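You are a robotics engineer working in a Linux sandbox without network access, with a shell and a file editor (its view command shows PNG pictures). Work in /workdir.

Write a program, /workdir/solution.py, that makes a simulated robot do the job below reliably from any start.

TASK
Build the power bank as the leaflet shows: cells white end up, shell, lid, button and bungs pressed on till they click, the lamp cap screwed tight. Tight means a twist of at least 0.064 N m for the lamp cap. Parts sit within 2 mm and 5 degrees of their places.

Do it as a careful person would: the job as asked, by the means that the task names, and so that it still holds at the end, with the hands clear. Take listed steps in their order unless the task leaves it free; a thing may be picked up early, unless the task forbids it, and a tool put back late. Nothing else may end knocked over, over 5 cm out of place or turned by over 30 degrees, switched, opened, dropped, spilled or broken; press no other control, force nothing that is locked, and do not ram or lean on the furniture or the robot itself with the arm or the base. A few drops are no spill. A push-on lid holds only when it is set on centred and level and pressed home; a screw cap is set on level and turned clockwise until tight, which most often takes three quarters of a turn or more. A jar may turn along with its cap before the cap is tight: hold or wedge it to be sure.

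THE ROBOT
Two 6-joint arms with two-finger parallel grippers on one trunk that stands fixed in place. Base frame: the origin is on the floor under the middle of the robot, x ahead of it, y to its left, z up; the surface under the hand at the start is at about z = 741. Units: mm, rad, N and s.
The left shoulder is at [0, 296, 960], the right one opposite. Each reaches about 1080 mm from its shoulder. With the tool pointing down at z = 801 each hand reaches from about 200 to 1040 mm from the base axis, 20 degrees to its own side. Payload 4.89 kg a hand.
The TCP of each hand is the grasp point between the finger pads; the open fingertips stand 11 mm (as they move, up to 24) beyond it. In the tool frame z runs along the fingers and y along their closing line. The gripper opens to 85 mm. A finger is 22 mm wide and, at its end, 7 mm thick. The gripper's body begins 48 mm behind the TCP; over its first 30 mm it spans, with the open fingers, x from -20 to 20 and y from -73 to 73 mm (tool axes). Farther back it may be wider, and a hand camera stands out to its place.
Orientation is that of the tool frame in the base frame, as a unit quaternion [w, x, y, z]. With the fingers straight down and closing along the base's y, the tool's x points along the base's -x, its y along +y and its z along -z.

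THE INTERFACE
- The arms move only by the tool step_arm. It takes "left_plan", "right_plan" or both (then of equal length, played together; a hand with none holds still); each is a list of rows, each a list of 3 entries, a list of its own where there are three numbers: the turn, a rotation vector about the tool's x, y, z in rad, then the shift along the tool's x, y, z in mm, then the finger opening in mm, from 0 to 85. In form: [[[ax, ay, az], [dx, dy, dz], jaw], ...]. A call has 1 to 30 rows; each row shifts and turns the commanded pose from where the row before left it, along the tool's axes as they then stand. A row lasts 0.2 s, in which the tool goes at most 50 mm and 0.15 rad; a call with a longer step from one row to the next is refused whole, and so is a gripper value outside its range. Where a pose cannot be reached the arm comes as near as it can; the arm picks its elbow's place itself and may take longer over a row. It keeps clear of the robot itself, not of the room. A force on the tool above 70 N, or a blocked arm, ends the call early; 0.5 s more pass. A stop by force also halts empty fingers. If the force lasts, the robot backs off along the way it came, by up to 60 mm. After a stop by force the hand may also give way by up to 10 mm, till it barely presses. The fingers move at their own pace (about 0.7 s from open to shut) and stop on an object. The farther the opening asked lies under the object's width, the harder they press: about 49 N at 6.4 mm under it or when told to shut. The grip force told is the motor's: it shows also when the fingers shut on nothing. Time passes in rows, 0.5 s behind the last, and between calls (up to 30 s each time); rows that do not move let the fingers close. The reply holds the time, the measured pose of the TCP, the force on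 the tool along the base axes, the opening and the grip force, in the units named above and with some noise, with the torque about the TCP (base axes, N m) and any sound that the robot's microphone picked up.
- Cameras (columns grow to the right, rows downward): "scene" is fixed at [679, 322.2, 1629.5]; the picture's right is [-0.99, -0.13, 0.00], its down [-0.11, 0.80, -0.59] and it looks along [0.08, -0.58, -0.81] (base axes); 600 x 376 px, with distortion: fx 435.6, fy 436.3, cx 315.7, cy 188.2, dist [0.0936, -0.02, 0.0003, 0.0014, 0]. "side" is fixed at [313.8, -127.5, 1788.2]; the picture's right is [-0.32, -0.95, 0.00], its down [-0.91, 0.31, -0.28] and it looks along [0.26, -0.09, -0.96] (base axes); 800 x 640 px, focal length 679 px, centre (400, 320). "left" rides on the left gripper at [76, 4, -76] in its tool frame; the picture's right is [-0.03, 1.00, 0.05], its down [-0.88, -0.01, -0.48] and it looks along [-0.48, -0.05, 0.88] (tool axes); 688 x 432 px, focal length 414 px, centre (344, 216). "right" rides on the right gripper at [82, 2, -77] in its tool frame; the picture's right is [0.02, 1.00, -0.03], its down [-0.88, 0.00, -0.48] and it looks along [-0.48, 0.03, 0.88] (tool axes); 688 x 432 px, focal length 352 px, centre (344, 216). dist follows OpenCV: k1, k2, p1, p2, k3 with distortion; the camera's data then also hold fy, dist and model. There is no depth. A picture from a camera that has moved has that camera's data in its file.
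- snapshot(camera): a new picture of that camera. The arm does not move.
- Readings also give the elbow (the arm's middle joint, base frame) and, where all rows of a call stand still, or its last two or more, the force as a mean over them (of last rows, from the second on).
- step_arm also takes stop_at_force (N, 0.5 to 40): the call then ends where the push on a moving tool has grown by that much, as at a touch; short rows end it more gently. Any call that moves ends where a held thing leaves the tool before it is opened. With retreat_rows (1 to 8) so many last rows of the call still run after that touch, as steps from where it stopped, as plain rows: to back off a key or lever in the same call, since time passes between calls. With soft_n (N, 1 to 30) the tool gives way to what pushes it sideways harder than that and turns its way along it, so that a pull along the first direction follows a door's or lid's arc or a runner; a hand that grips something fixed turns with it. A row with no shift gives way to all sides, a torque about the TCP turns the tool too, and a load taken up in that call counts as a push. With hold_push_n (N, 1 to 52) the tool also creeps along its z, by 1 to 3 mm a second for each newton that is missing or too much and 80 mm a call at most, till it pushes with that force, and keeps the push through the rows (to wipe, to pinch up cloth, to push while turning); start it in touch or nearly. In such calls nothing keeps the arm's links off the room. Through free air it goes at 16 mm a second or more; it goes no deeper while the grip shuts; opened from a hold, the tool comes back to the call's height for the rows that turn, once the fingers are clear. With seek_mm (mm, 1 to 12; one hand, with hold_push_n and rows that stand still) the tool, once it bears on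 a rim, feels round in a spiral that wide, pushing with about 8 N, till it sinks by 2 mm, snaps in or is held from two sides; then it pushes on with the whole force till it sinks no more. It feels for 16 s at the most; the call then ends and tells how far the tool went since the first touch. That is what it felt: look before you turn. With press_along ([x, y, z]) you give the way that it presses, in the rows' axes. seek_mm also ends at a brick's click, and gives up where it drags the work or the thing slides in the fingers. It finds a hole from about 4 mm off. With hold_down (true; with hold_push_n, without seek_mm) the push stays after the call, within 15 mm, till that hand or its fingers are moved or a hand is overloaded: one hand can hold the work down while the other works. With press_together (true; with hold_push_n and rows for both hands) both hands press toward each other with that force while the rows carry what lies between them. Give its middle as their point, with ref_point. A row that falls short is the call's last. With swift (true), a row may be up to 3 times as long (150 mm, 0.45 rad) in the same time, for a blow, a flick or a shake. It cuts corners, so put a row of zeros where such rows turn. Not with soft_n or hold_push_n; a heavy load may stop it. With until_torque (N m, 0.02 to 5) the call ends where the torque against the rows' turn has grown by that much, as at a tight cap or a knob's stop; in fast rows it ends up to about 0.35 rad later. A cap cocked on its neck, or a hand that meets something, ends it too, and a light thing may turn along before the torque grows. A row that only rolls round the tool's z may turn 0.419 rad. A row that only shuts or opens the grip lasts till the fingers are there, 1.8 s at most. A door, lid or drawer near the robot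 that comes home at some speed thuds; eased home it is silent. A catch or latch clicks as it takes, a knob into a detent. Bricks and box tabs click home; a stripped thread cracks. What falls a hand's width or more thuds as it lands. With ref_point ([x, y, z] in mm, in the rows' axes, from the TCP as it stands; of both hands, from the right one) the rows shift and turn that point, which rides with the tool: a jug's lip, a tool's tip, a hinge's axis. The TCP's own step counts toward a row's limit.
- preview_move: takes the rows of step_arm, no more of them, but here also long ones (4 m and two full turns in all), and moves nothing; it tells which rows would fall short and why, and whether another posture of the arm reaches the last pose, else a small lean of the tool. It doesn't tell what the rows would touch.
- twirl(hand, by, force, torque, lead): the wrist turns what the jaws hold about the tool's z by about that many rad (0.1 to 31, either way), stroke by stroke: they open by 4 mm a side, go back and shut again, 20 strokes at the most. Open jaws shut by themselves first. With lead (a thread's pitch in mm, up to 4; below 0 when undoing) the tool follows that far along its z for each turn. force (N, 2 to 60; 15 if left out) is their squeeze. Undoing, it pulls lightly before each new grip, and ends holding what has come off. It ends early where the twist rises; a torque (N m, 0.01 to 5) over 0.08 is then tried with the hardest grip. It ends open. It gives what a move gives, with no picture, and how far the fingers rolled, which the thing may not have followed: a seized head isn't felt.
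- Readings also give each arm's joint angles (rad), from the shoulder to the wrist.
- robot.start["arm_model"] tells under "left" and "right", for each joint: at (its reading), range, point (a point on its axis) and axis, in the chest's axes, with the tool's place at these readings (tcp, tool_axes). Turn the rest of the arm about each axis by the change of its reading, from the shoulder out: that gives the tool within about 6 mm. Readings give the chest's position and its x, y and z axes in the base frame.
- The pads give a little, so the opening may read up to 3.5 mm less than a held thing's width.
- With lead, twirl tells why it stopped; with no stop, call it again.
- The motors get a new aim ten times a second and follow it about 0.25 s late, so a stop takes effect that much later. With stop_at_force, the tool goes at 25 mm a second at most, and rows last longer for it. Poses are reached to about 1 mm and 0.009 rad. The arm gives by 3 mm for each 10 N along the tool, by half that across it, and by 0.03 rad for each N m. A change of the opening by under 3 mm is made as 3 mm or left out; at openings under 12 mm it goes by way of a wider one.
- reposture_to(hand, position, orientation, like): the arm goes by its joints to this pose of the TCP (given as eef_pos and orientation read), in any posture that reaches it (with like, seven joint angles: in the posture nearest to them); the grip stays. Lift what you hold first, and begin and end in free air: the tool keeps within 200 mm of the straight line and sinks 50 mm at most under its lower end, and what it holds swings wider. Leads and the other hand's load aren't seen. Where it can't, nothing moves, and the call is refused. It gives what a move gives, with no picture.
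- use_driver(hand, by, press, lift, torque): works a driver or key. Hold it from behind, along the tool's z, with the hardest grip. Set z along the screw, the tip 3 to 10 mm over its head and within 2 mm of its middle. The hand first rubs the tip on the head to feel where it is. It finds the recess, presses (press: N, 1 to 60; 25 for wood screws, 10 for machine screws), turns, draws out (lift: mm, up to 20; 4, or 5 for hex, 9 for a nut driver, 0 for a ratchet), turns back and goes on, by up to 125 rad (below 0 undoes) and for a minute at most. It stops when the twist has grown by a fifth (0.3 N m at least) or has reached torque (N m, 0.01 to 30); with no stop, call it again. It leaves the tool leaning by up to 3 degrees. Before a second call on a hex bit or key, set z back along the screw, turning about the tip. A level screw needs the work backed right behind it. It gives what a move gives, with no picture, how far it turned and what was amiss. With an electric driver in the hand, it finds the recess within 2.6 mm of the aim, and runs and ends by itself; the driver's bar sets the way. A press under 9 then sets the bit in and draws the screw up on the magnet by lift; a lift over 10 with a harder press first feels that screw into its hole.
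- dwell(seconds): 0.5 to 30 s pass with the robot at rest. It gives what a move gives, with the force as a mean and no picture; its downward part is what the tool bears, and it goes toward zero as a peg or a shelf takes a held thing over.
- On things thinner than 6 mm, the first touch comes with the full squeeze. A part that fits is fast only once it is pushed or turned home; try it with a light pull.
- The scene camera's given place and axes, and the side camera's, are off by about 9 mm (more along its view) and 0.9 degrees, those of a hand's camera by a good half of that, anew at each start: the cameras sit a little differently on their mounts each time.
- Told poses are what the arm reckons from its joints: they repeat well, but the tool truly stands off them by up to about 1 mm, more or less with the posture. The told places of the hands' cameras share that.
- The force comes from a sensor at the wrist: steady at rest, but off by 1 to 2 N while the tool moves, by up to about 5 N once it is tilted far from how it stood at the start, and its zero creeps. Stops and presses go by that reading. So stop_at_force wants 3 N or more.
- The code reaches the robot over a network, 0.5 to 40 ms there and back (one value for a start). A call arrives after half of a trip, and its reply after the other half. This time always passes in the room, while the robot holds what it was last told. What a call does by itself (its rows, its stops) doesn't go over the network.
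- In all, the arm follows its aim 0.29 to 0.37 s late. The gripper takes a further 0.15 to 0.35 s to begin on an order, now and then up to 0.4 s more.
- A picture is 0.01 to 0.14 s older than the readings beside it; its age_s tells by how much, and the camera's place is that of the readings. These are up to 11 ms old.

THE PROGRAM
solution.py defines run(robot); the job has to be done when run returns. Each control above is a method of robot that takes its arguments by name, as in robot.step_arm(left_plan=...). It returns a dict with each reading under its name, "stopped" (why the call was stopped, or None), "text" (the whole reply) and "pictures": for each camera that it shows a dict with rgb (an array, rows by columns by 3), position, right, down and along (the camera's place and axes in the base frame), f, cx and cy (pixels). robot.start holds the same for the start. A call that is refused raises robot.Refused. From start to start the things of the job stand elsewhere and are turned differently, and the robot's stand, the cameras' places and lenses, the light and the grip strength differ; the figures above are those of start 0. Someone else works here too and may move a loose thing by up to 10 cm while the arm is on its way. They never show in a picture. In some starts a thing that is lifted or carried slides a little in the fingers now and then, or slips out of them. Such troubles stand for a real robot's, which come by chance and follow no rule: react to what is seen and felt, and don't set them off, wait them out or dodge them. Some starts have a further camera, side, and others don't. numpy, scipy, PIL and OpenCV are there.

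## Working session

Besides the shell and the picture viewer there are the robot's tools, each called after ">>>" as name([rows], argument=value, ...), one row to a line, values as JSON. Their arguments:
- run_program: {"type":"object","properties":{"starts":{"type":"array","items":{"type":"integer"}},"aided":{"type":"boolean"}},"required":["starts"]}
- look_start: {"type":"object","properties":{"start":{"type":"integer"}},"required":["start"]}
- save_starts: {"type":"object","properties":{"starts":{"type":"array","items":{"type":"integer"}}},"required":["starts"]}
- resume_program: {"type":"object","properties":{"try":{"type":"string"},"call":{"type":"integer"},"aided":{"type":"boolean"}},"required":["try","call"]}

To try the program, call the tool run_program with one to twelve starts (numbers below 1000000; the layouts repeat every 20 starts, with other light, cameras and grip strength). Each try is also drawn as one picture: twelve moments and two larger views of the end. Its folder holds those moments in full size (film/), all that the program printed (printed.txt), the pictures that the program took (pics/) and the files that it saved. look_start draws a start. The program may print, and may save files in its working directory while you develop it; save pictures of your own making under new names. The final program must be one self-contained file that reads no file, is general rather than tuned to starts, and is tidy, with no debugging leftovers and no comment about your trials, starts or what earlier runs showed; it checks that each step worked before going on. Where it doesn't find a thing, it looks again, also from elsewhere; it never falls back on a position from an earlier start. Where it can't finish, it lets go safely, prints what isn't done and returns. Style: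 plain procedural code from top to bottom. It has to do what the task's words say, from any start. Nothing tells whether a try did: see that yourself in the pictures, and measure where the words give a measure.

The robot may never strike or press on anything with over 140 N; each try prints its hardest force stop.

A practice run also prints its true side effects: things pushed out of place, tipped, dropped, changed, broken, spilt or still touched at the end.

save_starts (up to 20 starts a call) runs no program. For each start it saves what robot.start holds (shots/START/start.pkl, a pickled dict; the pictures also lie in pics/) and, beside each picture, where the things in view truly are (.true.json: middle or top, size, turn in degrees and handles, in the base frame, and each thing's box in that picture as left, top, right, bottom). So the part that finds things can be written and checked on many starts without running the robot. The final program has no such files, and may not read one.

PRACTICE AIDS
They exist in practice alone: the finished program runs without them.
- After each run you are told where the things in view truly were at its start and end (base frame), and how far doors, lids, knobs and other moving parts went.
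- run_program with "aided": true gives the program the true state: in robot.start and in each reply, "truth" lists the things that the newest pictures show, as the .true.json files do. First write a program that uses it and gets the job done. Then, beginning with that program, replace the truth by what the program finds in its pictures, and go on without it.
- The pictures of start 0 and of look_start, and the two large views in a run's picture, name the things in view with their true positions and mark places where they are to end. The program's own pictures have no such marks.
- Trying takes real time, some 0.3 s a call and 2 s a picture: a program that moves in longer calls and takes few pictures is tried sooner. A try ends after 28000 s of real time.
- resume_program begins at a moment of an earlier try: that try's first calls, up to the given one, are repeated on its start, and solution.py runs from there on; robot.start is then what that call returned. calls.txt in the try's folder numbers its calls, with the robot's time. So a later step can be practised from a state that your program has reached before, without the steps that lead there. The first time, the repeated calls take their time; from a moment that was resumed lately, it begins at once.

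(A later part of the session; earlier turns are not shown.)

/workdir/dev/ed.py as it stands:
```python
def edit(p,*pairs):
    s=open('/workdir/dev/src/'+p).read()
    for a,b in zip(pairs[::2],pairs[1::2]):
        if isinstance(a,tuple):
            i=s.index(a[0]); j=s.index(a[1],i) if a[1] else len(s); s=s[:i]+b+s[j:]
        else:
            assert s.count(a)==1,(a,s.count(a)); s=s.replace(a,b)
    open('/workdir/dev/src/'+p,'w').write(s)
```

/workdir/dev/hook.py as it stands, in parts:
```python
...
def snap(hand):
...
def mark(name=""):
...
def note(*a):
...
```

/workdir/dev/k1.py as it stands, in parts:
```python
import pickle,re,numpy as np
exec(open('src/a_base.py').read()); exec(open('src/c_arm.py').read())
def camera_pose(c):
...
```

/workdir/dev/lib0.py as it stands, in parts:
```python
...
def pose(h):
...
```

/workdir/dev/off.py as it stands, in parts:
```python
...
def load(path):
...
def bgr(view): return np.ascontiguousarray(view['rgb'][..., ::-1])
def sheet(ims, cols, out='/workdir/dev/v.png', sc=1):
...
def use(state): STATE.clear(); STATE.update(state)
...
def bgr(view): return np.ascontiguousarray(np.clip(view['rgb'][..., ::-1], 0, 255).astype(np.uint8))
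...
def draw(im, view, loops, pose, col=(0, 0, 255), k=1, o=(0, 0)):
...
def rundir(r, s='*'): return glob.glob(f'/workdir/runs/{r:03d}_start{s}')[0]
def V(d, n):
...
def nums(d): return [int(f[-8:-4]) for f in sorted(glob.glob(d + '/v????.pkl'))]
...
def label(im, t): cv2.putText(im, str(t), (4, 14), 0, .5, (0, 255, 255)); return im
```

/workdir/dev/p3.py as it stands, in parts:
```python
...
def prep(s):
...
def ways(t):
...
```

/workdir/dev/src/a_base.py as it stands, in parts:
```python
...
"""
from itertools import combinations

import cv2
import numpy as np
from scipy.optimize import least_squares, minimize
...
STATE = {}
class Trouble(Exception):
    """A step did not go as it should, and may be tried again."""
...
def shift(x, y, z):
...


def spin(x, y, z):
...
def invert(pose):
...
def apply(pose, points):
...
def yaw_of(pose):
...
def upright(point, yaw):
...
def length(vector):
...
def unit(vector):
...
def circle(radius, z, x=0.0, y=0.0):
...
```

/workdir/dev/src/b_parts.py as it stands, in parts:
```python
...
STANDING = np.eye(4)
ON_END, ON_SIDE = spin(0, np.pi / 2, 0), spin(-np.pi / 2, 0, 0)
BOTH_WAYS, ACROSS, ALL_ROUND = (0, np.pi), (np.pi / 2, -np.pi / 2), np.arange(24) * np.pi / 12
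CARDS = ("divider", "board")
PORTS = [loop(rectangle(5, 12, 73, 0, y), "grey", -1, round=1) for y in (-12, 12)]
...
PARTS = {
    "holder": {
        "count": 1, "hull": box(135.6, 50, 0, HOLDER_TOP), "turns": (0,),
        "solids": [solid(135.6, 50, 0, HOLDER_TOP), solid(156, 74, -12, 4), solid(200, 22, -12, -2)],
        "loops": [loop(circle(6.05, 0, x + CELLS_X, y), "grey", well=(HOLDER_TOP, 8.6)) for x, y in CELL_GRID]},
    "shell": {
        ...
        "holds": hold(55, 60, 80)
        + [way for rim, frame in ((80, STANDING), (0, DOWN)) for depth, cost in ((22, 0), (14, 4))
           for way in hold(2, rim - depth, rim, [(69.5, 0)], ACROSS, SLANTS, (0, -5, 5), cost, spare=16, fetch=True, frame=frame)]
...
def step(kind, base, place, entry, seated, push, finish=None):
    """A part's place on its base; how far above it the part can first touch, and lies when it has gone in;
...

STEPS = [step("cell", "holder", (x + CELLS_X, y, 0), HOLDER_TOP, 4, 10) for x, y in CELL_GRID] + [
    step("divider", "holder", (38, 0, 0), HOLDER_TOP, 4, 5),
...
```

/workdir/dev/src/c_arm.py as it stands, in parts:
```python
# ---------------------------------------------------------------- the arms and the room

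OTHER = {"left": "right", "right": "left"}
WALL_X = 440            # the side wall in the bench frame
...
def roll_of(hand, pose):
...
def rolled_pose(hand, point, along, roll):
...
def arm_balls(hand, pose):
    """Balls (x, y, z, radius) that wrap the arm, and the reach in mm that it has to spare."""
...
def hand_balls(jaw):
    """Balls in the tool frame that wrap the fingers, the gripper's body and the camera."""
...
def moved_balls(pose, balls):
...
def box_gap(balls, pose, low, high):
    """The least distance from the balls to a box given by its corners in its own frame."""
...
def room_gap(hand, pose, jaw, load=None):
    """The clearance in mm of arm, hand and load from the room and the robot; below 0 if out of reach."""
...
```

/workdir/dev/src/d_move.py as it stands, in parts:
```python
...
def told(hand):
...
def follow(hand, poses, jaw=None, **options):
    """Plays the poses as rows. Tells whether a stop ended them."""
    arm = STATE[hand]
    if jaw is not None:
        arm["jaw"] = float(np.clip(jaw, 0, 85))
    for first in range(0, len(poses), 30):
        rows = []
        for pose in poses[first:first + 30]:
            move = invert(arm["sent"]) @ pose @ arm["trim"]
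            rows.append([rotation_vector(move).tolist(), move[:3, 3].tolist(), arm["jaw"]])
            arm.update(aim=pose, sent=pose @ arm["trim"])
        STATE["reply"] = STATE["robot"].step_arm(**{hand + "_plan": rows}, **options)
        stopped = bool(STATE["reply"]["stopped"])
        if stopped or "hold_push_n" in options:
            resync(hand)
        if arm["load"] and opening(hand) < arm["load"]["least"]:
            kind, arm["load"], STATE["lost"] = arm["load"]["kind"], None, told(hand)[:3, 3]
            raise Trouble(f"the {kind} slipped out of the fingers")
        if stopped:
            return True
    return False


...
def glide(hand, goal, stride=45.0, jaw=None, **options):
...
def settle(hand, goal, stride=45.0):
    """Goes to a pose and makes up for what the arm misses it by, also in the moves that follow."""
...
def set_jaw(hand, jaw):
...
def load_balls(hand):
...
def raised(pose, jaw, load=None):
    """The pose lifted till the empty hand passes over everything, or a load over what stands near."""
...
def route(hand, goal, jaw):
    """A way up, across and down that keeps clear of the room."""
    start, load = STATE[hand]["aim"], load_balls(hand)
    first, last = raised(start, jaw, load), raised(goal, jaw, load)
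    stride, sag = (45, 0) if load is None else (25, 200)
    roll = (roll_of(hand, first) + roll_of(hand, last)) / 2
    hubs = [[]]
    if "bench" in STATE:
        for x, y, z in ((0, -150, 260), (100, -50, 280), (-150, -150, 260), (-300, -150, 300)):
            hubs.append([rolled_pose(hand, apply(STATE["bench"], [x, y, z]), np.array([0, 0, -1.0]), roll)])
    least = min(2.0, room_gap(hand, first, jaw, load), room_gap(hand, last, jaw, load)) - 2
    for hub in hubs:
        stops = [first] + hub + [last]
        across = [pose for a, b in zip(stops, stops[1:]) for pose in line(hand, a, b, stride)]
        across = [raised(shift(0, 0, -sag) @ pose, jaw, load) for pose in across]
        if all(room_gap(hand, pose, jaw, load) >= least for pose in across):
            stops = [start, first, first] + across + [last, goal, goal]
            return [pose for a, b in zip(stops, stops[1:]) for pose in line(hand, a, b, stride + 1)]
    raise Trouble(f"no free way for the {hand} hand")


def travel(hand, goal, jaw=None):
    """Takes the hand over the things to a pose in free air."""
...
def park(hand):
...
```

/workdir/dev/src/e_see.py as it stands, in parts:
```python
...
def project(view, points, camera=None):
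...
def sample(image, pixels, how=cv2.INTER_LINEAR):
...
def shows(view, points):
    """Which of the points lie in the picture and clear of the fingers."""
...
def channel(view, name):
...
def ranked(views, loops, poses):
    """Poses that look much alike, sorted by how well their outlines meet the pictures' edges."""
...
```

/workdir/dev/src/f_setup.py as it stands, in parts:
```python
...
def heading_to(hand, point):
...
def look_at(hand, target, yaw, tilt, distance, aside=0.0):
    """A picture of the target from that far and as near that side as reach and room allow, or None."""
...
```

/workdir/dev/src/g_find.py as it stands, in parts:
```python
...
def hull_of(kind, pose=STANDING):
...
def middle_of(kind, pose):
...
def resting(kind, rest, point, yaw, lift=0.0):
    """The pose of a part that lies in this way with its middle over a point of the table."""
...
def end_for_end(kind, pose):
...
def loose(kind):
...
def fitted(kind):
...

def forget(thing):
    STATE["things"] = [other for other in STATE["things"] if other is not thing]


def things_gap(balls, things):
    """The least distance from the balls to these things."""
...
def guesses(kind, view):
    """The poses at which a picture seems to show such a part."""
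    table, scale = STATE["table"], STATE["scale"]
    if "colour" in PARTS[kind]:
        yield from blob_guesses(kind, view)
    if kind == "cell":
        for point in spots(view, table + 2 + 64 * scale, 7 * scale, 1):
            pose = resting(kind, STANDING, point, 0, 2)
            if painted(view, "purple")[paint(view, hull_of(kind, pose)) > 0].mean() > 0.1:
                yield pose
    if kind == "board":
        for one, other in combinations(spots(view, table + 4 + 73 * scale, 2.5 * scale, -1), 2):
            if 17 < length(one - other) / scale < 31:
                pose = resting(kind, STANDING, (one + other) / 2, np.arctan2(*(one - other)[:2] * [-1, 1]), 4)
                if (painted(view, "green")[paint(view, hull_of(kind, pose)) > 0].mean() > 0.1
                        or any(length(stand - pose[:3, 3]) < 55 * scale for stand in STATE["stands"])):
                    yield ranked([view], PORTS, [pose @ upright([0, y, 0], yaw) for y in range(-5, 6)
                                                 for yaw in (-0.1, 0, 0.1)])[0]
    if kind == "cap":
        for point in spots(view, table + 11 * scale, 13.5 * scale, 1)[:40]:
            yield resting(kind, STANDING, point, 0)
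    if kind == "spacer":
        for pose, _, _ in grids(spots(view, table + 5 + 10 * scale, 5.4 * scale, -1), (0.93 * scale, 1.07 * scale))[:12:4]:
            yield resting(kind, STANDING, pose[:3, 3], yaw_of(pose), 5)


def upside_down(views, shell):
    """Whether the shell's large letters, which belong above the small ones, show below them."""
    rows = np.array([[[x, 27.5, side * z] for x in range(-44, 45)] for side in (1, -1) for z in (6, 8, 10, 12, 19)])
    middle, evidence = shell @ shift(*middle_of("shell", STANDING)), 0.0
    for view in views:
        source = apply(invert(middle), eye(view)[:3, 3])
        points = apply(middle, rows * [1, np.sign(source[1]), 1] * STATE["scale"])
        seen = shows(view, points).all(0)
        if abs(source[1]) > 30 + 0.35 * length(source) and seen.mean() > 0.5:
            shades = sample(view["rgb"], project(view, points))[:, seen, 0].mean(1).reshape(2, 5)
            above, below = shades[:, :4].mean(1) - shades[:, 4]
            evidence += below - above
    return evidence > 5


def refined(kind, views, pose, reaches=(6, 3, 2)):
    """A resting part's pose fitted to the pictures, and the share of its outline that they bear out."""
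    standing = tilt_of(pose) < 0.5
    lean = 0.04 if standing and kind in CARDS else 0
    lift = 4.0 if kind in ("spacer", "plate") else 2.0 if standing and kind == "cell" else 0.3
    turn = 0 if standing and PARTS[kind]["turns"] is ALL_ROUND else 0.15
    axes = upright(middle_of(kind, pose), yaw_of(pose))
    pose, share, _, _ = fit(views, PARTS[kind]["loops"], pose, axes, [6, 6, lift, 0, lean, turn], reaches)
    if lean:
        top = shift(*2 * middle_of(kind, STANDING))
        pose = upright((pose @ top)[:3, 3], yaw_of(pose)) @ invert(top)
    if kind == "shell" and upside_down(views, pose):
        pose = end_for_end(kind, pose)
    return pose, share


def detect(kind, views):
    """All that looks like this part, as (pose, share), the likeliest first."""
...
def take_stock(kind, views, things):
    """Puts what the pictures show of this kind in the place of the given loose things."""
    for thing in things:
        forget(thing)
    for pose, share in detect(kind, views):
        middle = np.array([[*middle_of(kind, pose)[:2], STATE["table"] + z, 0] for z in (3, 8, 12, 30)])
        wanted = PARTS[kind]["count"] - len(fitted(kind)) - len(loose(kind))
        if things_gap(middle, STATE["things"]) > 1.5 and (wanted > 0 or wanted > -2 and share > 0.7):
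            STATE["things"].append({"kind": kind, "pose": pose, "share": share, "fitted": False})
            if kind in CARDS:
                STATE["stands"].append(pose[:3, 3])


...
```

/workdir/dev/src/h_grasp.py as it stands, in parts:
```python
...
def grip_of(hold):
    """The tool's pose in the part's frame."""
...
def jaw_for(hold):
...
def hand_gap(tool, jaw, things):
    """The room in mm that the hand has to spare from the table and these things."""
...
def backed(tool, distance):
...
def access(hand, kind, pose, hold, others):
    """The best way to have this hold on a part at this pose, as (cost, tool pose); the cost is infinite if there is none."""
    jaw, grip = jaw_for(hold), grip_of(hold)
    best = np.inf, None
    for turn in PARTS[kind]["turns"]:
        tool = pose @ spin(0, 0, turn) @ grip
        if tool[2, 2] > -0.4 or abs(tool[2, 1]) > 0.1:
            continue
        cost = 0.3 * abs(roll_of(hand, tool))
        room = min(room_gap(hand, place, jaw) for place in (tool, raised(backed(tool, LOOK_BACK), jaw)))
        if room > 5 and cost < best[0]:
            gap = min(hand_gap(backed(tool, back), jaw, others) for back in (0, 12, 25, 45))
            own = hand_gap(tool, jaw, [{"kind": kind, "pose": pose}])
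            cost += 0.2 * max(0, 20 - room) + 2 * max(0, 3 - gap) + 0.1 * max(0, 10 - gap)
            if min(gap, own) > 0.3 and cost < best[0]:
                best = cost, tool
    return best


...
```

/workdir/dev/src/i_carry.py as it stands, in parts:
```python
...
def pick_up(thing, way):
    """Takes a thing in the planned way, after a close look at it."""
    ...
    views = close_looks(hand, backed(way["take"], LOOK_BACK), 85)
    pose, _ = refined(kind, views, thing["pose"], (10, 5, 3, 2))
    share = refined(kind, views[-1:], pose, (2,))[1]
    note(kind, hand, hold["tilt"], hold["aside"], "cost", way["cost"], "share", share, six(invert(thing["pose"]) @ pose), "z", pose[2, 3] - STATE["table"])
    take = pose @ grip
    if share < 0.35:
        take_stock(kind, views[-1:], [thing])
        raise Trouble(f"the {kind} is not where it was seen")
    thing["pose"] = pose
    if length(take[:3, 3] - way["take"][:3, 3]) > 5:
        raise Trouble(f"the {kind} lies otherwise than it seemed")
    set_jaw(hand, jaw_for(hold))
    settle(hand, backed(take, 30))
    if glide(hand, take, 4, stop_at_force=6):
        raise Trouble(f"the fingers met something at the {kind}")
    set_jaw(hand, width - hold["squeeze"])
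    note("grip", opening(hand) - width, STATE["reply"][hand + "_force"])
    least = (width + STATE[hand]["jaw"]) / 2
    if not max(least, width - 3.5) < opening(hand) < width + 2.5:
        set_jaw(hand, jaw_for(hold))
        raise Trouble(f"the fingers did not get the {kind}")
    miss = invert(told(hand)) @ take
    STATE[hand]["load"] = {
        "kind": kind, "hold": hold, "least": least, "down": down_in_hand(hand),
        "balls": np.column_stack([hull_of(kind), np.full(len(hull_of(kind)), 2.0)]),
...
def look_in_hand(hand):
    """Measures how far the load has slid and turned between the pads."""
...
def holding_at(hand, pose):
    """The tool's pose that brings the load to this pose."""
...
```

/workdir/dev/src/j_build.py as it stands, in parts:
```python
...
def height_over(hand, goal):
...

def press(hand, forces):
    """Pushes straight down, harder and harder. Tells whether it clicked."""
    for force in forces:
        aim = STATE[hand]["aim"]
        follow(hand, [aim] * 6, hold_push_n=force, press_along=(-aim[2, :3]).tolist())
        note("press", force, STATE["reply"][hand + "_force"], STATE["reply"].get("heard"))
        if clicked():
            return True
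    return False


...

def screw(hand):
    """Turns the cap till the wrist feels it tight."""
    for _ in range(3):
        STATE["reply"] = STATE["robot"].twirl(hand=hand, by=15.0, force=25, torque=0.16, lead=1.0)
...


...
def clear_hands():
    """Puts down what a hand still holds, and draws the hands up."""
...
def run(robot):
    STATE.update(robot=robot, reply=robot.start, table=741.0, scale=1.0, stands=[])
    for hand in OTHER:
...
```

View /workdir/dev/v.png

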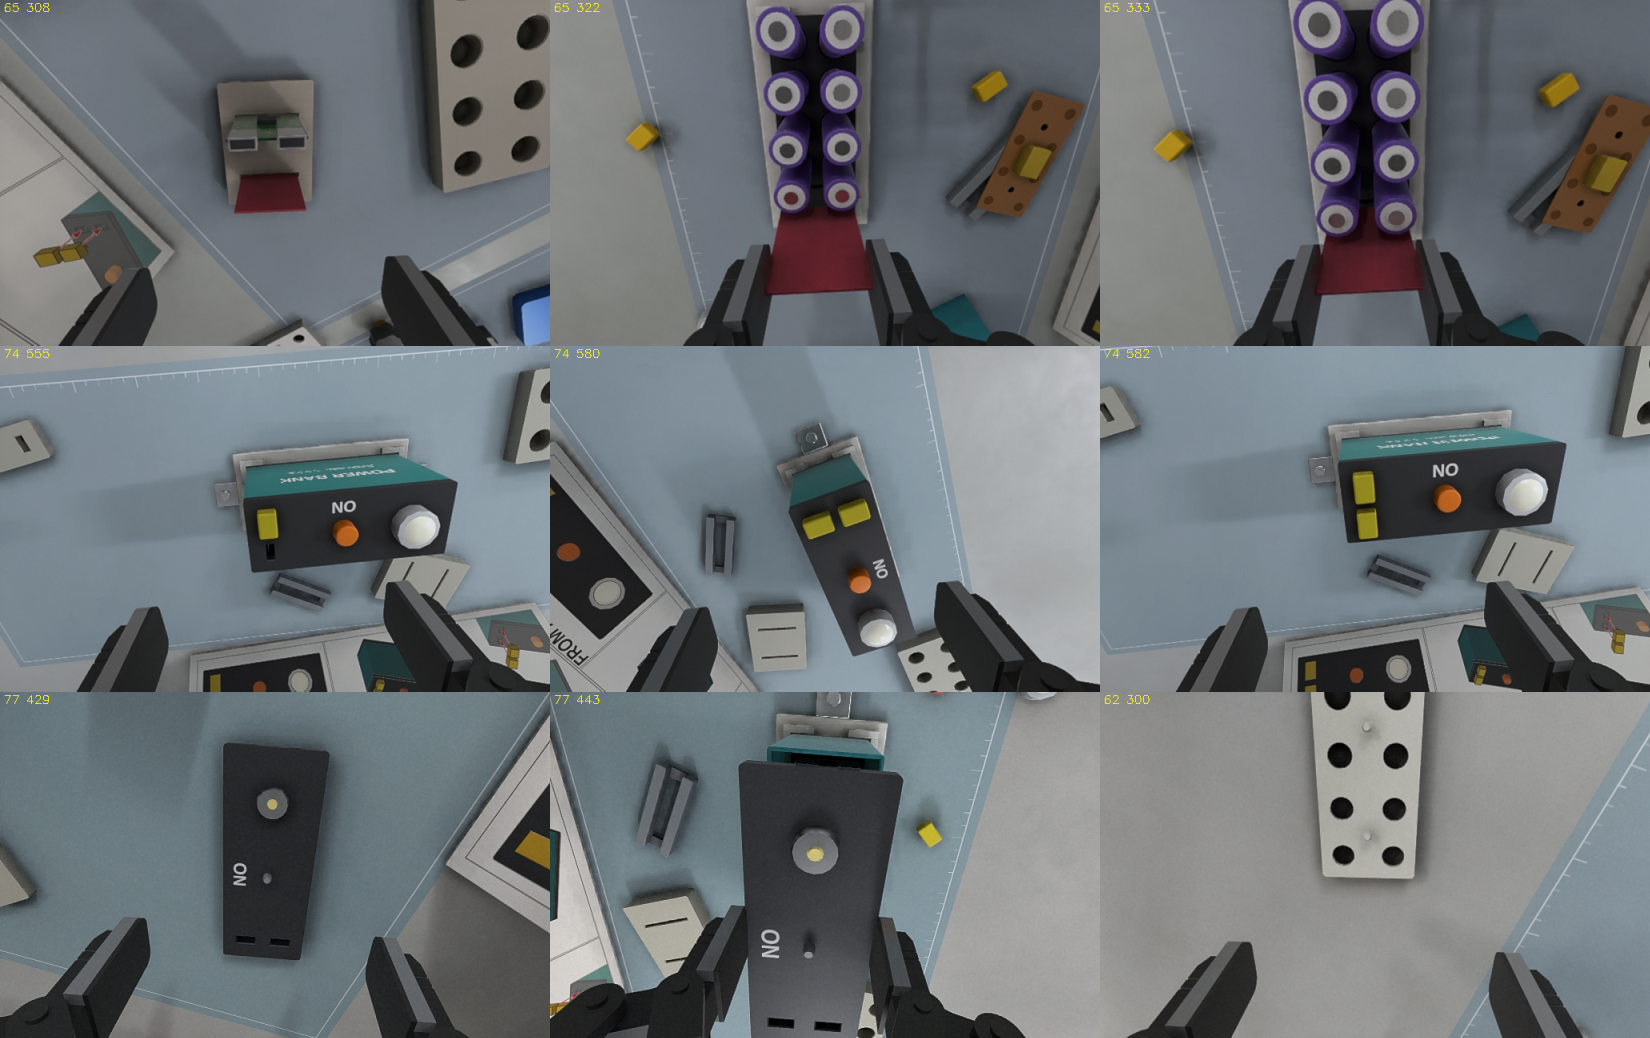

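```bash
cd /workdir/dev; cat > b8.py <<'E'
exec(open('/workdir/dev/off.py').read())
ims=[]
d=rundir(26,62); N=[n for n in nums(d) if 296<n<=310]
for n in [28]+N[:5]:
    v=V(d,n); im=bgr(v)
    if n==28: V(d,298)
    for t in loose('spacer'): print(n,t['pose'][:3,3],round(np.degrees(yaw_of(t['pose']))),t['share']); draw(im,v,PARTS['spacer']['loops'],t['pose'])
    print('   seen',[(p[:3,3].round(),round(float(s),2)) for p,s in detect('spacer',[v])])
    ims.append(label(im,n))
d=rundir(26,65)
for f in sorted(glob.glob(d+'/film/*.png'))[-3:]: ims.append(label(cv2.resize(cv2.imread(f),(688,432)),f[-12:]))
sheet(ims,3,sc=.7)
E
python3 b8.py; grep -h "^32[01] " ../runs/026_start65/calls.txt
```

```text
28 [ 575.76 -326.08  739.18] 117 1.0
   seen [(array([ 576., -327.,  738.]), 1.0)]
298 [ 575.76 -326.08  739.18] 117 1.0
   seen [(array([ 576., -326.,  739.]), 1.0)]
300 [ 575.76 -326.08  739.18] 117 1.0
   seen [(array([ 547., -281.,  738.]), 0.78)]
303 [ 546.53 -281.03  738.29] 117 0.7848837209302325
   seen [(array([ 539., -270.,  739.]), 1.0)]
305 [ 546.53 -281.03  738.29] 117 0.7848837209302325
   seen [(array([ 539., -270.,  739.]), 0.84)]
308 [ 539.35 -270.14  739.28] -63 0.84375
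   seen [(array([ 539., -270.,  740.]), 1.0)]
320 508.2 s step_arm
321 514.1 s step_arm
```

View /workdir/dev/v.png

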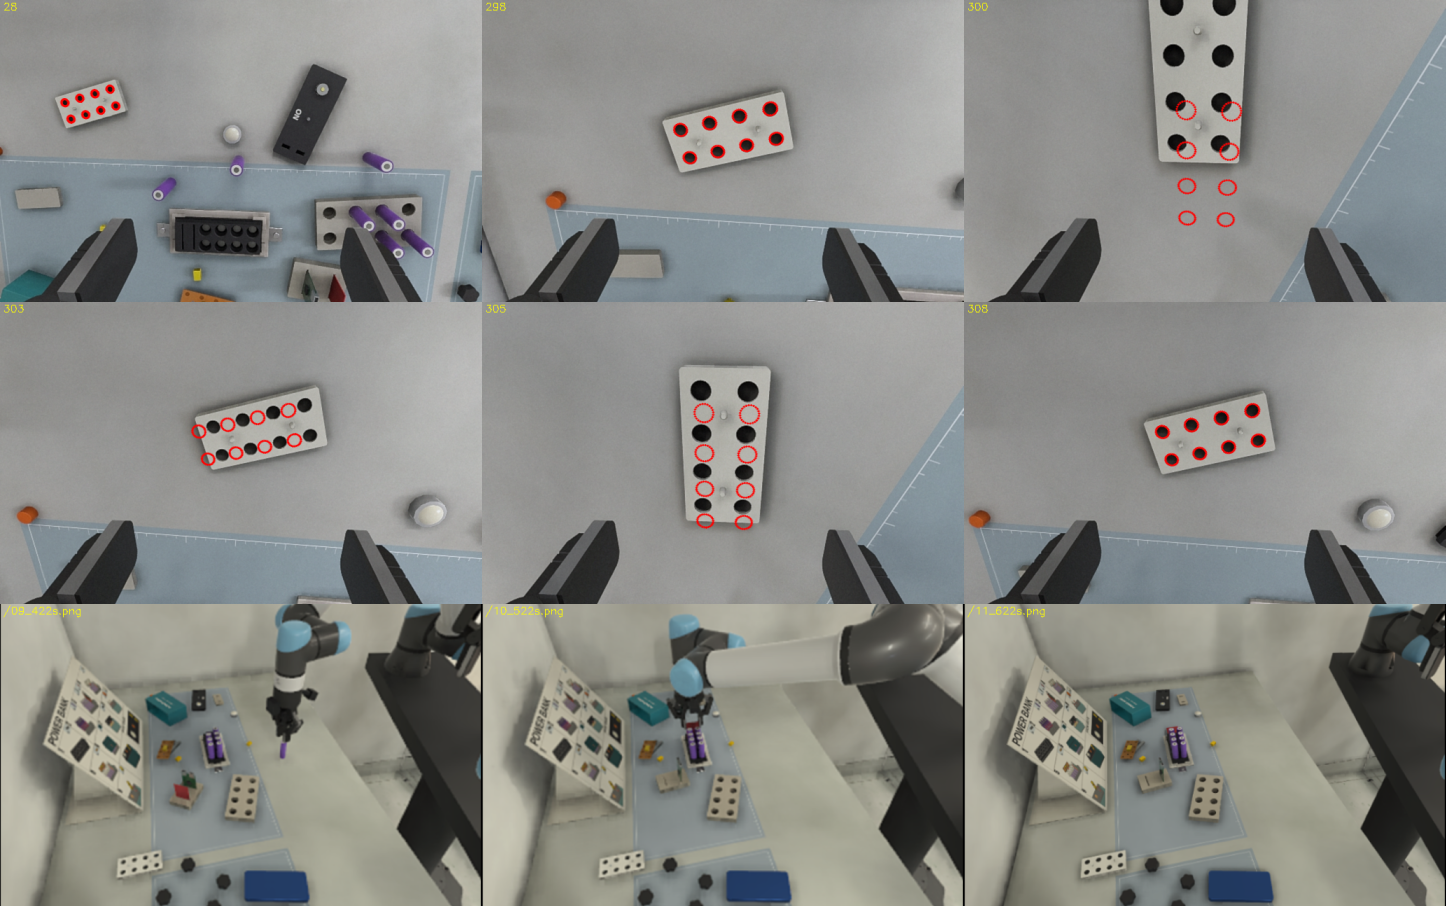

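```bash
cd /workdir/dev; head -qn1 ../runs/026*/notes.txt; cat > b8.py <<'E'
exec(open('/workdir/dev/off.py').read())
ims=[]
d=rundir(26,65); V(d,308); print([(t['kind'],t['pose'][:3,3].round().tolist(),round(float(t['share']),2)) for t in STATE['things'] if not t['fitted']])
for n in [18,20,22,24,26,28]:
    v=V(d,n); ims.append(label(bgr(v),n))
d=rundir(26,60); print(open(d+'/notes.txt').read().count('TROUBLE'),[l[:60] for l in open(d+'/notes.txt') if 'slipped' in l]); print([l[:200] for l in open(d+'/log.txt') if 'left the' in l])
for n in nums(d):
    if 'carry_out' in pickle.load(open(f'{d}/v{n:04d}.pkl','rb'))['tag'].split('/')[:2]: ims.append(label(bgr(V(d,n)),n))
sheet(ims[:7]+ims[8:],3,sc=.7)
E
python3 b8.py
```

```text
28 {'holder': 0} 0.92 740.78
28 {'holder': 0} 0.98 739.67
28 {'holder': 0, 'board': 0} 0.93 731.03
28 {'holder': 0} 1.05 747.08
28 {'holder': 0} 0.99 749.25
28 {'holder': 0} 0.93 738.76
[('shell', [912.0, -231.0, 755.0], 0.75), ('lid', [836.0, -290.0, 730.0], 0.76), ('spacer', [888.0, 382.0, 729.0], 0.97), ('plate', [905.0, -2.0, 740.0], 0.96), ('cap', [702.0, -201.0, 731.0], 0.94), ('button', [1014.0, -312.0, 731.0], 0.98), ('bung', [648.0, -38.0, 731.0], 0.92), ('bung', [860.0, 38.0, 732.0], 0.84), ('divider', [822.0, 197.0, 733.0], 0.74)]
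9 ['78 TROUBLE the cell slipped out of the fingers stopped in ro', '126 TROUBLE the cell slipped out of the fingers stopped in r']
['78 step_ r  123.1 [577.1, 17.2, 860.2] F [0.4, 0.6, 0.3] M [-0.14, 0.06, -0.01] o 0.0 40.9 stopped in row 5 (right hand): the held thing left the tool; the commanded pose is now the measured one\n', '126 step_ r  195.0 [651.2, -169.0, 873.0] F [0.8, 0.7, 0.3] M [-0.1, 0.1, 0.01] o 0.0 40.2 stopped in row 10 (right hand): the held thing left the tool; the commanded pose is now the measured one\n']
```

View /workdir/dev/v.png

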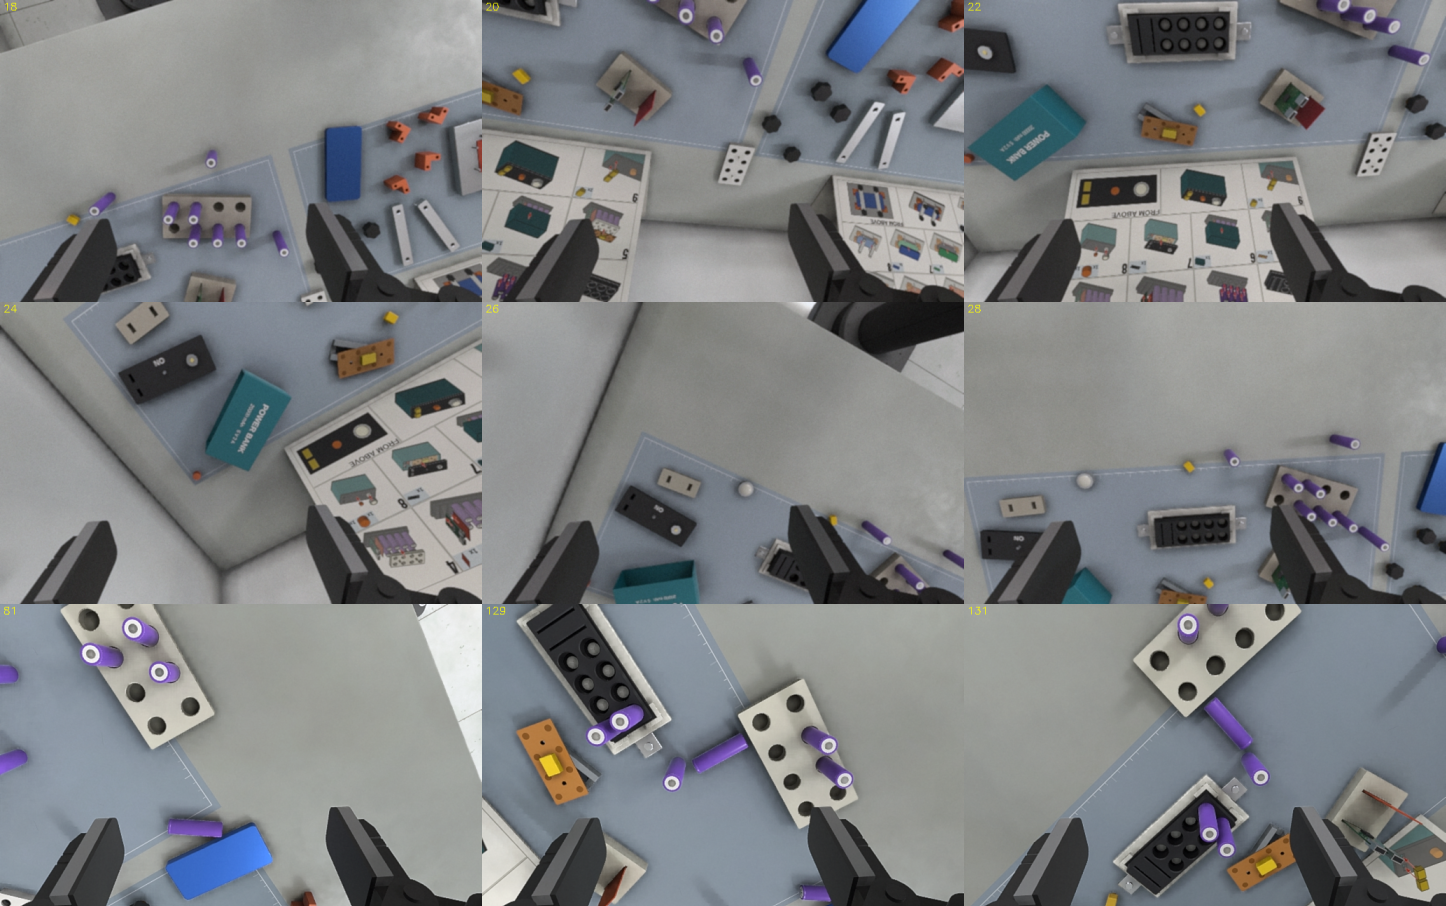

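```bash
cd /workdir/dev
cat > p2.py <<'E'
exec(open('off.py').read())
d=rundir(26,65); vs=[V(d,n) for n in (18,20,22,24,26,28)]; V(d,308)
for v in vs: print(v['n'],[(int(length(p[:2,3]-[808,158])),round(float(refined('board',[v],p)[1]),2)) for p in guesses('board',v)])
p=upright([808,158,735],np.radians(-109))
print([round(float(refined('board',[v],p)[1]),2) for v in vs],refined('board',vs,p)[1])
d=rundir(26,62); use(pickle.load(open(sorted(glob.glob(d+'/s0*'))[-1],'rb')))
t=loose('shell')[0]; B=invert(STATE['bench']); others=[o for o in STATE['things'] if o is not t]
print(apply(B,middle_of('shell',t['pose'])),(B@t['pose'])[:3,2], 'leaf',(B@STATE['leaflet'][0])[:3,3],STATE['leaflet'][2])
R=[]
for hold in PARTS['shell']['holds']:
    for turn in BOTH_WAYS:
        tool=t['pose']@spin(0,0,turn)@grip_of(hold); jaw=jaw_for(hold)
        if tool[2,2]>-0.4 or abs(tool[2,1])>0.1: continue
        g=[round(room_gap('right',p,jaw)) for p in (tool,raised(backed(tool,60),jaw))]+[round(hand_gap(tool,jaw,others)),round(hand_gap(tool,jaw,[t]))]
        R.append((min(g),hold['width'],hold['high']-hold['low'],hold['tilt'],g))
for r in sorted(R)[-6:]: print(r)
d=rundir(26,71); use(pickle.load(open(sorted(glob.glob(d+'/s0*'))[-1],'rb'))); B=invert(STATE['bench'])
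a=STATE['right']['aim']; print((B@a)[:3],room_gap('right',a,0),room_gap('right',a,0,load_balls('right')),arm_balls('right',a)[1],roll_of('right',a))
E
python3 p2.py | sed 's/np.float64//g'
```

```text
18 []
20 [(41, 0.54), (32, 0.46)]
22 [(24, 0.46), (19, 0.42), (12, 0.38), (10, 0.25), (28, 0.33), (31, 0.58), (10, 0.29), (15, 0.42), (25, 0.33), (19, 0.38), (31, 0.58), (8, 0.5), (20, 0.38)]
24 []
26 []
28 [(10, 0.5), (27, 0.54), (22, 0.44), (30, 0.38), (18, 0.0)]
[0.0, 0.75, 0.71, 0.0, 0.0, 1.0] 0.8983050847457628
[309.43 159.48  24.62] [ 0.95 -0.31  0.  ] leaf [ -4.3  187.18   0.  ] ((231.12000000000006), (324.0000000000001), 1)
(-1, 80, 22.5, -0.2, [-1, 2, 35, 3])
(-1, 80, 22.5, -0.2, [-1, 2, 35, 3])
(0, 2, 14, -1.1, [28, 27, 7, 0])
(0, 2, 14, -1.1, [28, 27, 17, 0])
(0, 2, 14, 1.1, [35, 49, 7, 0])
(0, 2, 14, 1.1, [40, 49, 17, 0])
[[  0.6    0.36   0.71 289.61]
 [  0.23  -0.93   0.28 150.51]
 [  0.76   0.    -0.64  87.52]] 32.690816233118994 23.185475155657542 34.686772837724334 -2.1008985764267765
```

```bash
cd /workdir/dev; python3 - <<'E'
from ed import edit
edit('h_grasp.py','''            own = hand_gap(tool, jaw, [{"kind": kind, "pose": pose}])
''','''            own = things_gap(moved_balls(tool, hand_balls(jaw)), [{"kind": kind, "pose": pose}])
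''')
edit('b_parts.py','((22, 0), (14, 4))','((22, 0), (13, 4))')
edit('d_move.py',('''    roll = (roll_of(hand, first)''','''    least = min(2.0'''),'''    ends = [(pose[:3, 2], roll_of(hand, pose)) for pose in (first, last)]
    level = np.array([0, 0, -1.0]), (ends[0][1] + ends[1][1]) / 2
    hubs = [[]]
    if "bench" in STATE:
        for point in apply(STATE["bench"], [(0, -150, 260), (100, -50, 280), (-150, -150, 260), (-300, -150, 300)]):
            hubs += [[rolled_pose(hand, point, *turn) for turn in turns] for turns in ([level], [ends[0], level, ends[1]])]
''')
E
cat > p4.py <<'E'
__name__='x'; exec(open('p3.py').read())
rng=np.random.default_rng(1); n=0; bad=[]
while n<150:
    s=rng.integers(20,40); prep(s); STATE['scale']=rng.uniform(.92,1.085)
    STATE['things']=[t for t in STATE['things'] if t['kind'] in ('holder','lid','cap','button','bung')]+[{'kind':'shell','pose':STATE['things'][0]['pose'],'fitted':True}]
    xy=[rng.uniform(190,340),rng.uniform(75,250),0]; up=rng.random()<.2
    t={'kind':'shell','pose':resting('shell',STANDING if up else ON_SIDE,apply(STATE['bench'],xy),rng.uniform(0,6.3)),'fitted':False}
    b=np.column_stack([hull_of('shell',t['pose']),np.full(8,10)])
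    if box_gap(b,*STATE['leaflet'])<0 or things_gap(b,STATE['things'])<0 or apply(invert(STATE['bench']),b[:,:3])[:,0].max()>415 or length((t['pose'][:3,3]-STATE['right']['base'])[:2])>1030: continue
    n+=1; w=ways(t)
    if not w: P=invert(STATE['bench'])@t['pose']; bad.append(1); print(s,'%.2f'%STATE['scale'],np.round(xy[:2]),'up' if up else '',round(np.degrees(yaw_of(P))%180),round(length((middle_of('shell',t['pose'])-STATE['right']['base'])[:2])),end=' | ')
print(len(bad),n)
E
python3 p4.py
```

```text
22 1.05 [309. 208.]  52 938 | 21 0.94 [285. 183.] up 31 844 | 38 1.07 [190. 103.]  63 738 | 25 1.04 [238. 196.]  37 972 | 32 0.95 [336. 235.] up 70 954 | 25 0.92 [293. 226.]  32 1003 | 6 150
```

```bash
cd /workdir/dev; python3 - <<'E'
from ed import edit
edit('g_find.py',('''        for one, other in combinations''','''    if kind == "cap":'''),'''        for stand in STATE["stands"][-3:]:
            for middle in (-42, 0, 42):
                yield ranked([view], PORTS, [
                    resting(kind, STANDING, apply(stand, [(middle + x) * scale, y, 0]), yaw_of(stand) + yaw, 4)
                    for x in range(-10, 11) for y in range(-6, 7) for yaw in (-0.1, 0, 0.1)])[0]
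''','''STATE["stands"].append(pose[:3, 3])''','''STATE["stands"].append(pose)''',
'''        pose = end_for_end(kind, pose)
''','''        pose = end_for_end(kind, pose)
    if kind == "lid" and shade(views, pose, circle(1.5, 17, 42.2)) > shade(views, pose, circle(1.5, 17, -42.2)):
        pose = pose @ spin(0, 0, np.pi)
''','''def upside_down(''','''def shade(views, pose, marks):
    """How much brighter than the table these points of a part show, summed over the pictures."""
    points = apply(pose, marks * STATE["scale"])
    return sum(sample(channel(view, "grey"), project(view, points)).mean() / np.median(channel(view, "grey")) - 0.6
               for view in views if shows(view, points).all())


def upside_down(''')
edit('a_base.py','from itertools import combinations\n\n','')
edit('d_move.py','''        STATE["reply"] = STATE["robot"].step_arm(**{hand + "_plan": rows}, **options)
''','''        STATE["reply"] = STATE["robot"].step_arm(**{hand + "_plan": rows}, **options)
        STATE["sounds"] += re.findall("snap|click|pop", str(STATE["reply"].get("heard")))
''')
edit('a_base.py','import cv2\n','import re\n\nimport cv2\n')
edit('i_carry.py','''    set_jaw(hand, width - hold["squeeze"])
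''','''    note("last look", share, refined(kind, [snap(hand)], pose, (3, 2))[1])
    set_jaw(hand, width - hold["squeeze"])
''','''    thing["pose"] = pose
''','''    thing["pose"] = pose
    for other in missing():
        take_stock(other, views, [])
''')
edit('g_find.py','''def forget(''','''def missing():
    return [kind for kind, part in PARTS.items() if len(loose(kind) + fitted(kind)) < part["count"]]


def forget(''')
edit('j_build.py',('def press(','def screw('),'''def press(hand):
    """Pushes straight down, harder and harder. Tells whether the load snapped home."""
    for force, feeling in ((15, {}), (22, {"seek_mm": 2.5}), (30, {}), (40, {}), (50, {})):
        if STATE["sounds"]:
            break
        aim = STATE[hand]["aim"]
        follow(hand, [aim] * 6, hold_push_n=force, press_along=(-aim[2, :3]).tolist(), **feeling)
        note("press", force, STATE["reply"][hand + "_force"], (told(hand) - aim)[:3, 3], STATE["sounds"])
    return bool(STATE["sounds"])


def insert(hand, step, goal):
    """Lowers the load into its place, feeling round for it if it stands up on something."""
    entry = step["entry"] * STATE["scale"] + 3
    STATE["sounds"] = []
    for x, y in PROBES:
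        if x == y == 0:
            travel(hand, raised(holding_at(hand, goal), STATE[hand]["jaw"], load_balls(hand)))
            look_in_hand(hand)
        put = holding_at(hand, goal)
        put = shift(*(x * np.cross(put[:3, 1], [0, 0, -1]) + y * put[:3, 1])) @ put
        settle(hand, shift(0, 0, entry) @ put, 8)
        glide(hand, shift(0, 0, -3 - step["push"] / 3) @ put, 1.2, stop_at_force=step["push"])
        note("down", x, y, height_over(hand, goal), STATE["reply"].get("heard"))
        if height_over(hand, goal) < step["seated"] or STATE["sounds"]:
            if step["finish"] != "click" or press(hand):
                note("in", height_over(hand, goal))
                return
        glide(hand, shift(0, 0, entry + 3) @ put, 5)
    raise Trouble(f"the {step['kind']} does not go in")


''','stands=[])','stands=[], sounds=[])')
edit('b_parts.py','''

# ---------------------------------------------------------------- the arms''' if 0 else '''STEPS = [step("cell"''','''PROBES = ((0, 0), (0, 0), (0, 1), (0, -1), (1, 0), (-1, 0), (0, 0), (1, 1), (-1, -1), (1, -1), (-1, 1), (2.2, 0), (-2.2, 0),
          (0, 2.2), (0, -2.2))
STEPS = [step("cell"''')
E
cat > t3.py <<'E'

def examine_views(hand, middle):
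    for yaw, tilt in ((2.2, 0.3), (0.9, 0.0), (-0.7, 0.0), (-2.2, 0.3)):
        look_at(hand, middle, heading_to(hand, middle) + yaw, tilt - 0.2, 210)
def build():
    rng = np.random.default_rng(int(STATE["table"] * 1000))
    bench = STATE["bench"]
    places = [(x, y) for y in (-170, -250) for x in (-240, -150, -60, 30, 120)]
    for kind, (x, y) in zip(("cell", "divider", "board", "bung", "cap", "plate", "bung", "spacer", "button", "lid"), places):
        try:
            thing = loose(kind)[0]
            others = [o for o in STATE["things"] if o is not thing]
            over = rng.random() < 0.6 and kind not in CARDS or kind in ("plate", "spacer", "lid")
            best = None
            for h in PARTS[kind]["holds"]:
                c, take = access("right", kind, thing["pose"], h, others)
                c += 30 * abs(h["tilt"] - (0.75 if over else 0))
                if take is not None and (best is None or c < best["cost"]):
                    best = {"cost": c, "hand": "right", "hold": h, "take": take}
            if best is None: continue
            pick_up(thing, best)
            point = apply(bench, [x, y, 95])
            along = unit(apply(bench, [0.3, 1, -0.1]) - bench[:3, 3])
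            goals = [rolled_pose("right", point, along, r) for r in np.arange(-2.9, 2.9, 0.1)]
            goals = [g for g in goals if abs(g[2, 1]) < 0.15]
            goal = min(goals, key=lambda g: (g @ STATE["right"]["load"]["grip"])[2, 2] if over else -g[2, 0])
            goal = raised(goal, STATE["right"]["jaw"], load_balls("right"))
            travel("right", goal)
            goal = shift(0, 0, -25) @ goal
            glide("right", goal, 10)
            STATE["right"]["load"] = None
            set_jaw("right", 85)
            note("dropped", kind, over, goal[2, 3] - STATE["table"])
            STATE["tag"] = kind
            for yaw in (0.9, -0.9):
                look_at("right", apply(bench, [x, y, 20]), yaw, 0.2, 330)
            examine_views("right", apply(bench, [x, y + 15, 10]))
            mark()
        except Trouble as t:
            print(t); STATE["right"]["load"] = None; clear_hands()
    park("right")
E
./build.sh t3.py hook.py
```

```text
(no output)
```

>>> run_program(starts=[74,77,21], aided=true)

```text
start 74: the program ran to its end; ended at 394 s after 227 calls; force stops 0; side effects: bank lens on the floor; picture: runs/027_start74/film.png
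truly, at the start (base frame, mm): purple cell middle [506.0, -43.0, 781.0], turned -19.0 degrees; purple cell middle [696.0, 41.0, 785.0], turned 97.0 degrees; purple cell middle [649.0, 8.0, 785.0], turned -153.0 degrees; purple cell middle [690.0, 2.0, 785.0], turned 63.0 degrees; purple cell middle [643.0, -31.0, 785.0], turned 108.0 degrees; purple cell middle [684.0, -37.0, 785.0], turned 41.0 degrees; purple cell middle [638.0, -70.0, 785.0], turned -119.0 degrees; purple cell middle [576.0, -282.0, 781.0], turned 89.0 degrees; fibre divider middle [815.0, -174.0, 784.0], turned -121.0 degrees; charging board middle [793.0, -211.0, 789.0], turned -121.0 degrees; cell spacer middle [832.0, -1.0, 757.0], turned -94.0 degrees; contact plate middle [788.0, -328.0, 764.0], turned -81.0 degrees; case shell middle [779.0, -570.0, 776.0], turned -12.0 degrees; case lid middle [642.0, -537.0, 758.0], turned -96.0 degrees; lamp cap middle [526.0, -420.0, 757.0], turned -85.0 degrees; button cap middle [561.0, -446.0, 754.0], turned 93.0 degrees
truly, at the end (base frame, mm): purple cell middle [474.0, 56.0, 758.0], turned 63.0 degrees; purple cell middle [696.0, 41.0, 785.0], turned 97.0 degrees; purple cell middle [649.0, 8.0, 785.0], turned -153.0 degrees; purple cell middle [690.0, 2.0, 785.0], turned 63.0 degrees; purple cell middle [643.0, -31.0, 785.0], turned 108.0 degrees; purple cell middle [684.0, -37.0, 785.0], turned 41.0 degrees; purple cell middle [638.0, -70.0, 785.0], turned -119.0 degrees; purple cell middle [576.0, -282.0, 781.0], turned 89.0 degrees; fibre divider middle [542.0, -104.0, 750.0], turned -116.0 degrees; charging board middle [532.0, -163.0, 754.0], turned -148.0 degrees; cell spacer middle [428.0, -222.0, 757.0], turned -159.0 degrees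; contact plate middle [557.0, -49.0, 754.0], turned -36.0 degrees; case shell middle [779.0, -570.0, 776.0], turned -12.0 degrees; case lid middle [351.0, -332.0, 758.0], turned -91.0 degrees; lamp cap middle [-425.0, -174.0, 17.0], turned 86.0 degrees; button cap middle [574.0, -299.0, 757.0], turned 82.0 degrees
the right hand did not get to its place
the right hand did not get to its place
the right hand did not get to its place
no free way for the right hand
the right hand did not get to its place
the right hand did not get to its place
the right hand did not get to its place
the right hand did not get to its place
the right hand did not get to its place
the right hand did not get to its place

start 77: the program crashed; ended at 311 s after 190 calls; force stops 10, the hardest at 764 N; side effects: pressed on grey bench with the arm or base; picture: runs/027_start77/film.png
truly, at the start (base frame, mm): purple cell middle [513.0, 94.0, 769.0], turned -7.0 degrees; purple cell middle [736.0, -2.0, 769.0], turned 97.0 degrees; purple cell middle [569.0, 60.0, 769.0], turned 109.0 degrees; purple cell middle [665.0, -16.0, 773.0], turned -121.0 degrees; purple cell middle [615.0, -36.0, 773.0], turned 65.0 degrees; purple cell middle [651.0, -51.0, 773.0], turned 82.0 degrees; purple cell middle [457.0, -216.0, 769.0], turned -94.0 degrees; purple cell middle [489.0, -258.0, 769.0], turned 70.0 degrees; fibre divider middle [775.0, -146.0, 771.0], turned -82.0 degrees; charging board middle [780.0, -186.0, 776.0], turned -82.0 degrees; cell spacer middle [744.0, -298.0, 757.0], turned 89.0 degrees; contact plate middle [842.0, -24.0, 743.0], turned -12.0 degrees; case shell middle [830.0, -594.0, 764.0], turned -55.0 degrees; case lid middle [694.0,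 -494.0, 747.0], turned -83.0 degrees; lamp cap middle [498.0, -344.0, 746.0], turned -63.0 degrees; button cap middle [558.0, -347.0, 743.0], turned -117.0 degrees
truly, at the end (base frame, mm): purple cell middle [513.0, 94.0, 769.0], turned -7.0 degrees; purple cell middle [1081.0, 144.0, 747.0], turned 149.0 degrees; purple cell middle [569.0, 60.0, 769.0], turned 109.0 degrees; purple cell middle [708.0, 15.0, 747.0], turned 157.0 degrees; purple cell middle [613.0, -39.0, 773.0], turned 67.0 degrees; purple cell middle [670.0, -138.0, 747.0], turned 58.0 degrees; purple cell middle [457.0, -216.0, 769.0], turned -94.0 degrees; purple cell middle [368.0, 52.0, 747.0], turned 68.0 degrees; fibre divider middle [508.0, -79.0, 739.0], turned -10.0 degrees; charging board middle [546.0, -149.0, 742.0], turned -32.0 degrees; cell spacer middle [744.0, -298.0, 757.0], turned 89.0 degrees; contact plate middle [842.0, -24.0, 743.0], turned -12.0 degrees; case shell middle [830.0, -594.0, 764.0], turned -55.0 degrees; case lid middle [694.0, -494.0, 747.0], turned -83.0 degrees; lamp cap middle [502.0, -362.0, 746.0], turned -61.0 degrees; button cap middle [558.0, -347.0, 743.0], turned -117.0 degrees
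the right hand did not get to its place
the right hand did not get to its place
the right hand did not get to its place
the right hand did not get to its place
the right hand did not get to its place
the fingers met something at the plate
the right hand did not get to its place
the right hand did not get to its place
the right hand did not get to its place
the right hand did not get to its place
Traceback (most recent call last):
  File "solution.py", line 1512, in run
    return _run(spy)
  File "solution.py", line 1412, in run
    build()
    ~~~~~^^
  File "solution.py", line 1453, in build
    park("right")
    ~~~~^^^^^^^^^
  File "solution.py", line 485, in park
    travel(hand, rolled_pose(hand, point, np.array([0, 0, -1.0]), side * -0.2), 85)
    ~~~~~~^^^^^^^^^^^^^^^^^^^^^^^^^^^^^^^^^^^^^^^^^^^^^^^^^^^^^^^^^^^^^^^^^^^^^^^^^
  File "solution.py", line 478, in travel
    raise Trouble(f"the {hand} hand did not get to its place")
<run_path>.Trouble: the right hand did not get to its place

start 21: the program ran to its end; ended at 333 s after 192 calls; force stops 0; side effects: none; picture: runs/027_start21/film.png
truly, at the start (base frame, mm): purple cell middle [625.0, 54.0, 781.0], turned -103.0 degrees; purple cell middle [854.0, -33.0, 781.0], turned -28.0 degrees; purple cell middle [734.0, -16.0, 785.0], turned -18.0 degrees; purple cell middle [778.0, -26.0, 785.0], turned -121.0 degrees; purple cell middle [724.0, -59.0, 785.0], turned 6.0 degrees; purple cell middle [768.0, -69.0, 785.0], turned -63.0 degrees; purple cell middle [638.0, -153.0, 781.0], turned -92.0 degrees; purple cell middle [710.0, -167.0, 781.0], turned 79.0 degrees; fibre divider middle [892.0, -131.0, 784.0], turned -106.0 degrees; charging board middle [879.0, -176.0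, 790.0], turned -106.0 degrees; cell spacer middle [942.0, -21.0, 754.0], turned 114.0 degrees; contact plate middle [842.0, -282.0, 762.0], turned -98.0 degrees; case shell middle [834.0, -431.0, 775.0], turned -88.0 degrees; case lid middle [747.0, -608.0, 755.0], turned 67.0 degrees; lamp cap middle [648.0, -389.0, 754.0], turned 43.0 degrees; button cap middle [503.0, -506.0, 751.0], turned -89.0 degrees
truly, at the end (base frame, mm): purple cell middle [625.0, 54.0, 781.0], turned -103.0 degrees; purple cell middle [854.0, -33.0, 781.0], turned -28.0 degrees; purple cell middle [734.0, -17.0, 785.0], turned -18.0 degrees; purple cell middle [778.0, -26.0, 785.0], turned -121.0 degrees; purple cell middle [724.0, -59.0, 785.0], turned 6.0 degrees; purple cell middle [769.0, -69.0, 785.0], turned -63.0 degrees; purple cell middle [635.0, -66.0, 756.0], turned 84.0 degrees; purple cell middle [772.0, -147.0, 756.0], turned 87.0 degrees; fibre divider middle [586.0, -98.0, 747.0], turned -82.0 degrees; charging board middle [616.0, -161.0, 750.0], turned -59.0 degrees; cell spacer middle [942.0, -21.0, 754.0], turned 114.0 degrees; contact plate middle [670.0, -163.0, 751.0], turned -83.0 degrees; case shell middle [834.0, -431.0, 775.0], turned -88.0 degrees; case lid middle [359.0, -457.0, 755.0], turned -124.0 degrees; lamp cap middle [656.0, -456.0, 754.0], turned 38.0 degrees; button cap middle [604.0, -550.0, 754.0], turned -87.0 degrees
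the right hand did not get to its place
the right hand did not get to its place
the right hand did not get to its place
the fingers did not get the cap
the right hand did not get to its place
the right hand did not get to its place
no free way for the right hand
the right hand did not get to its place
```

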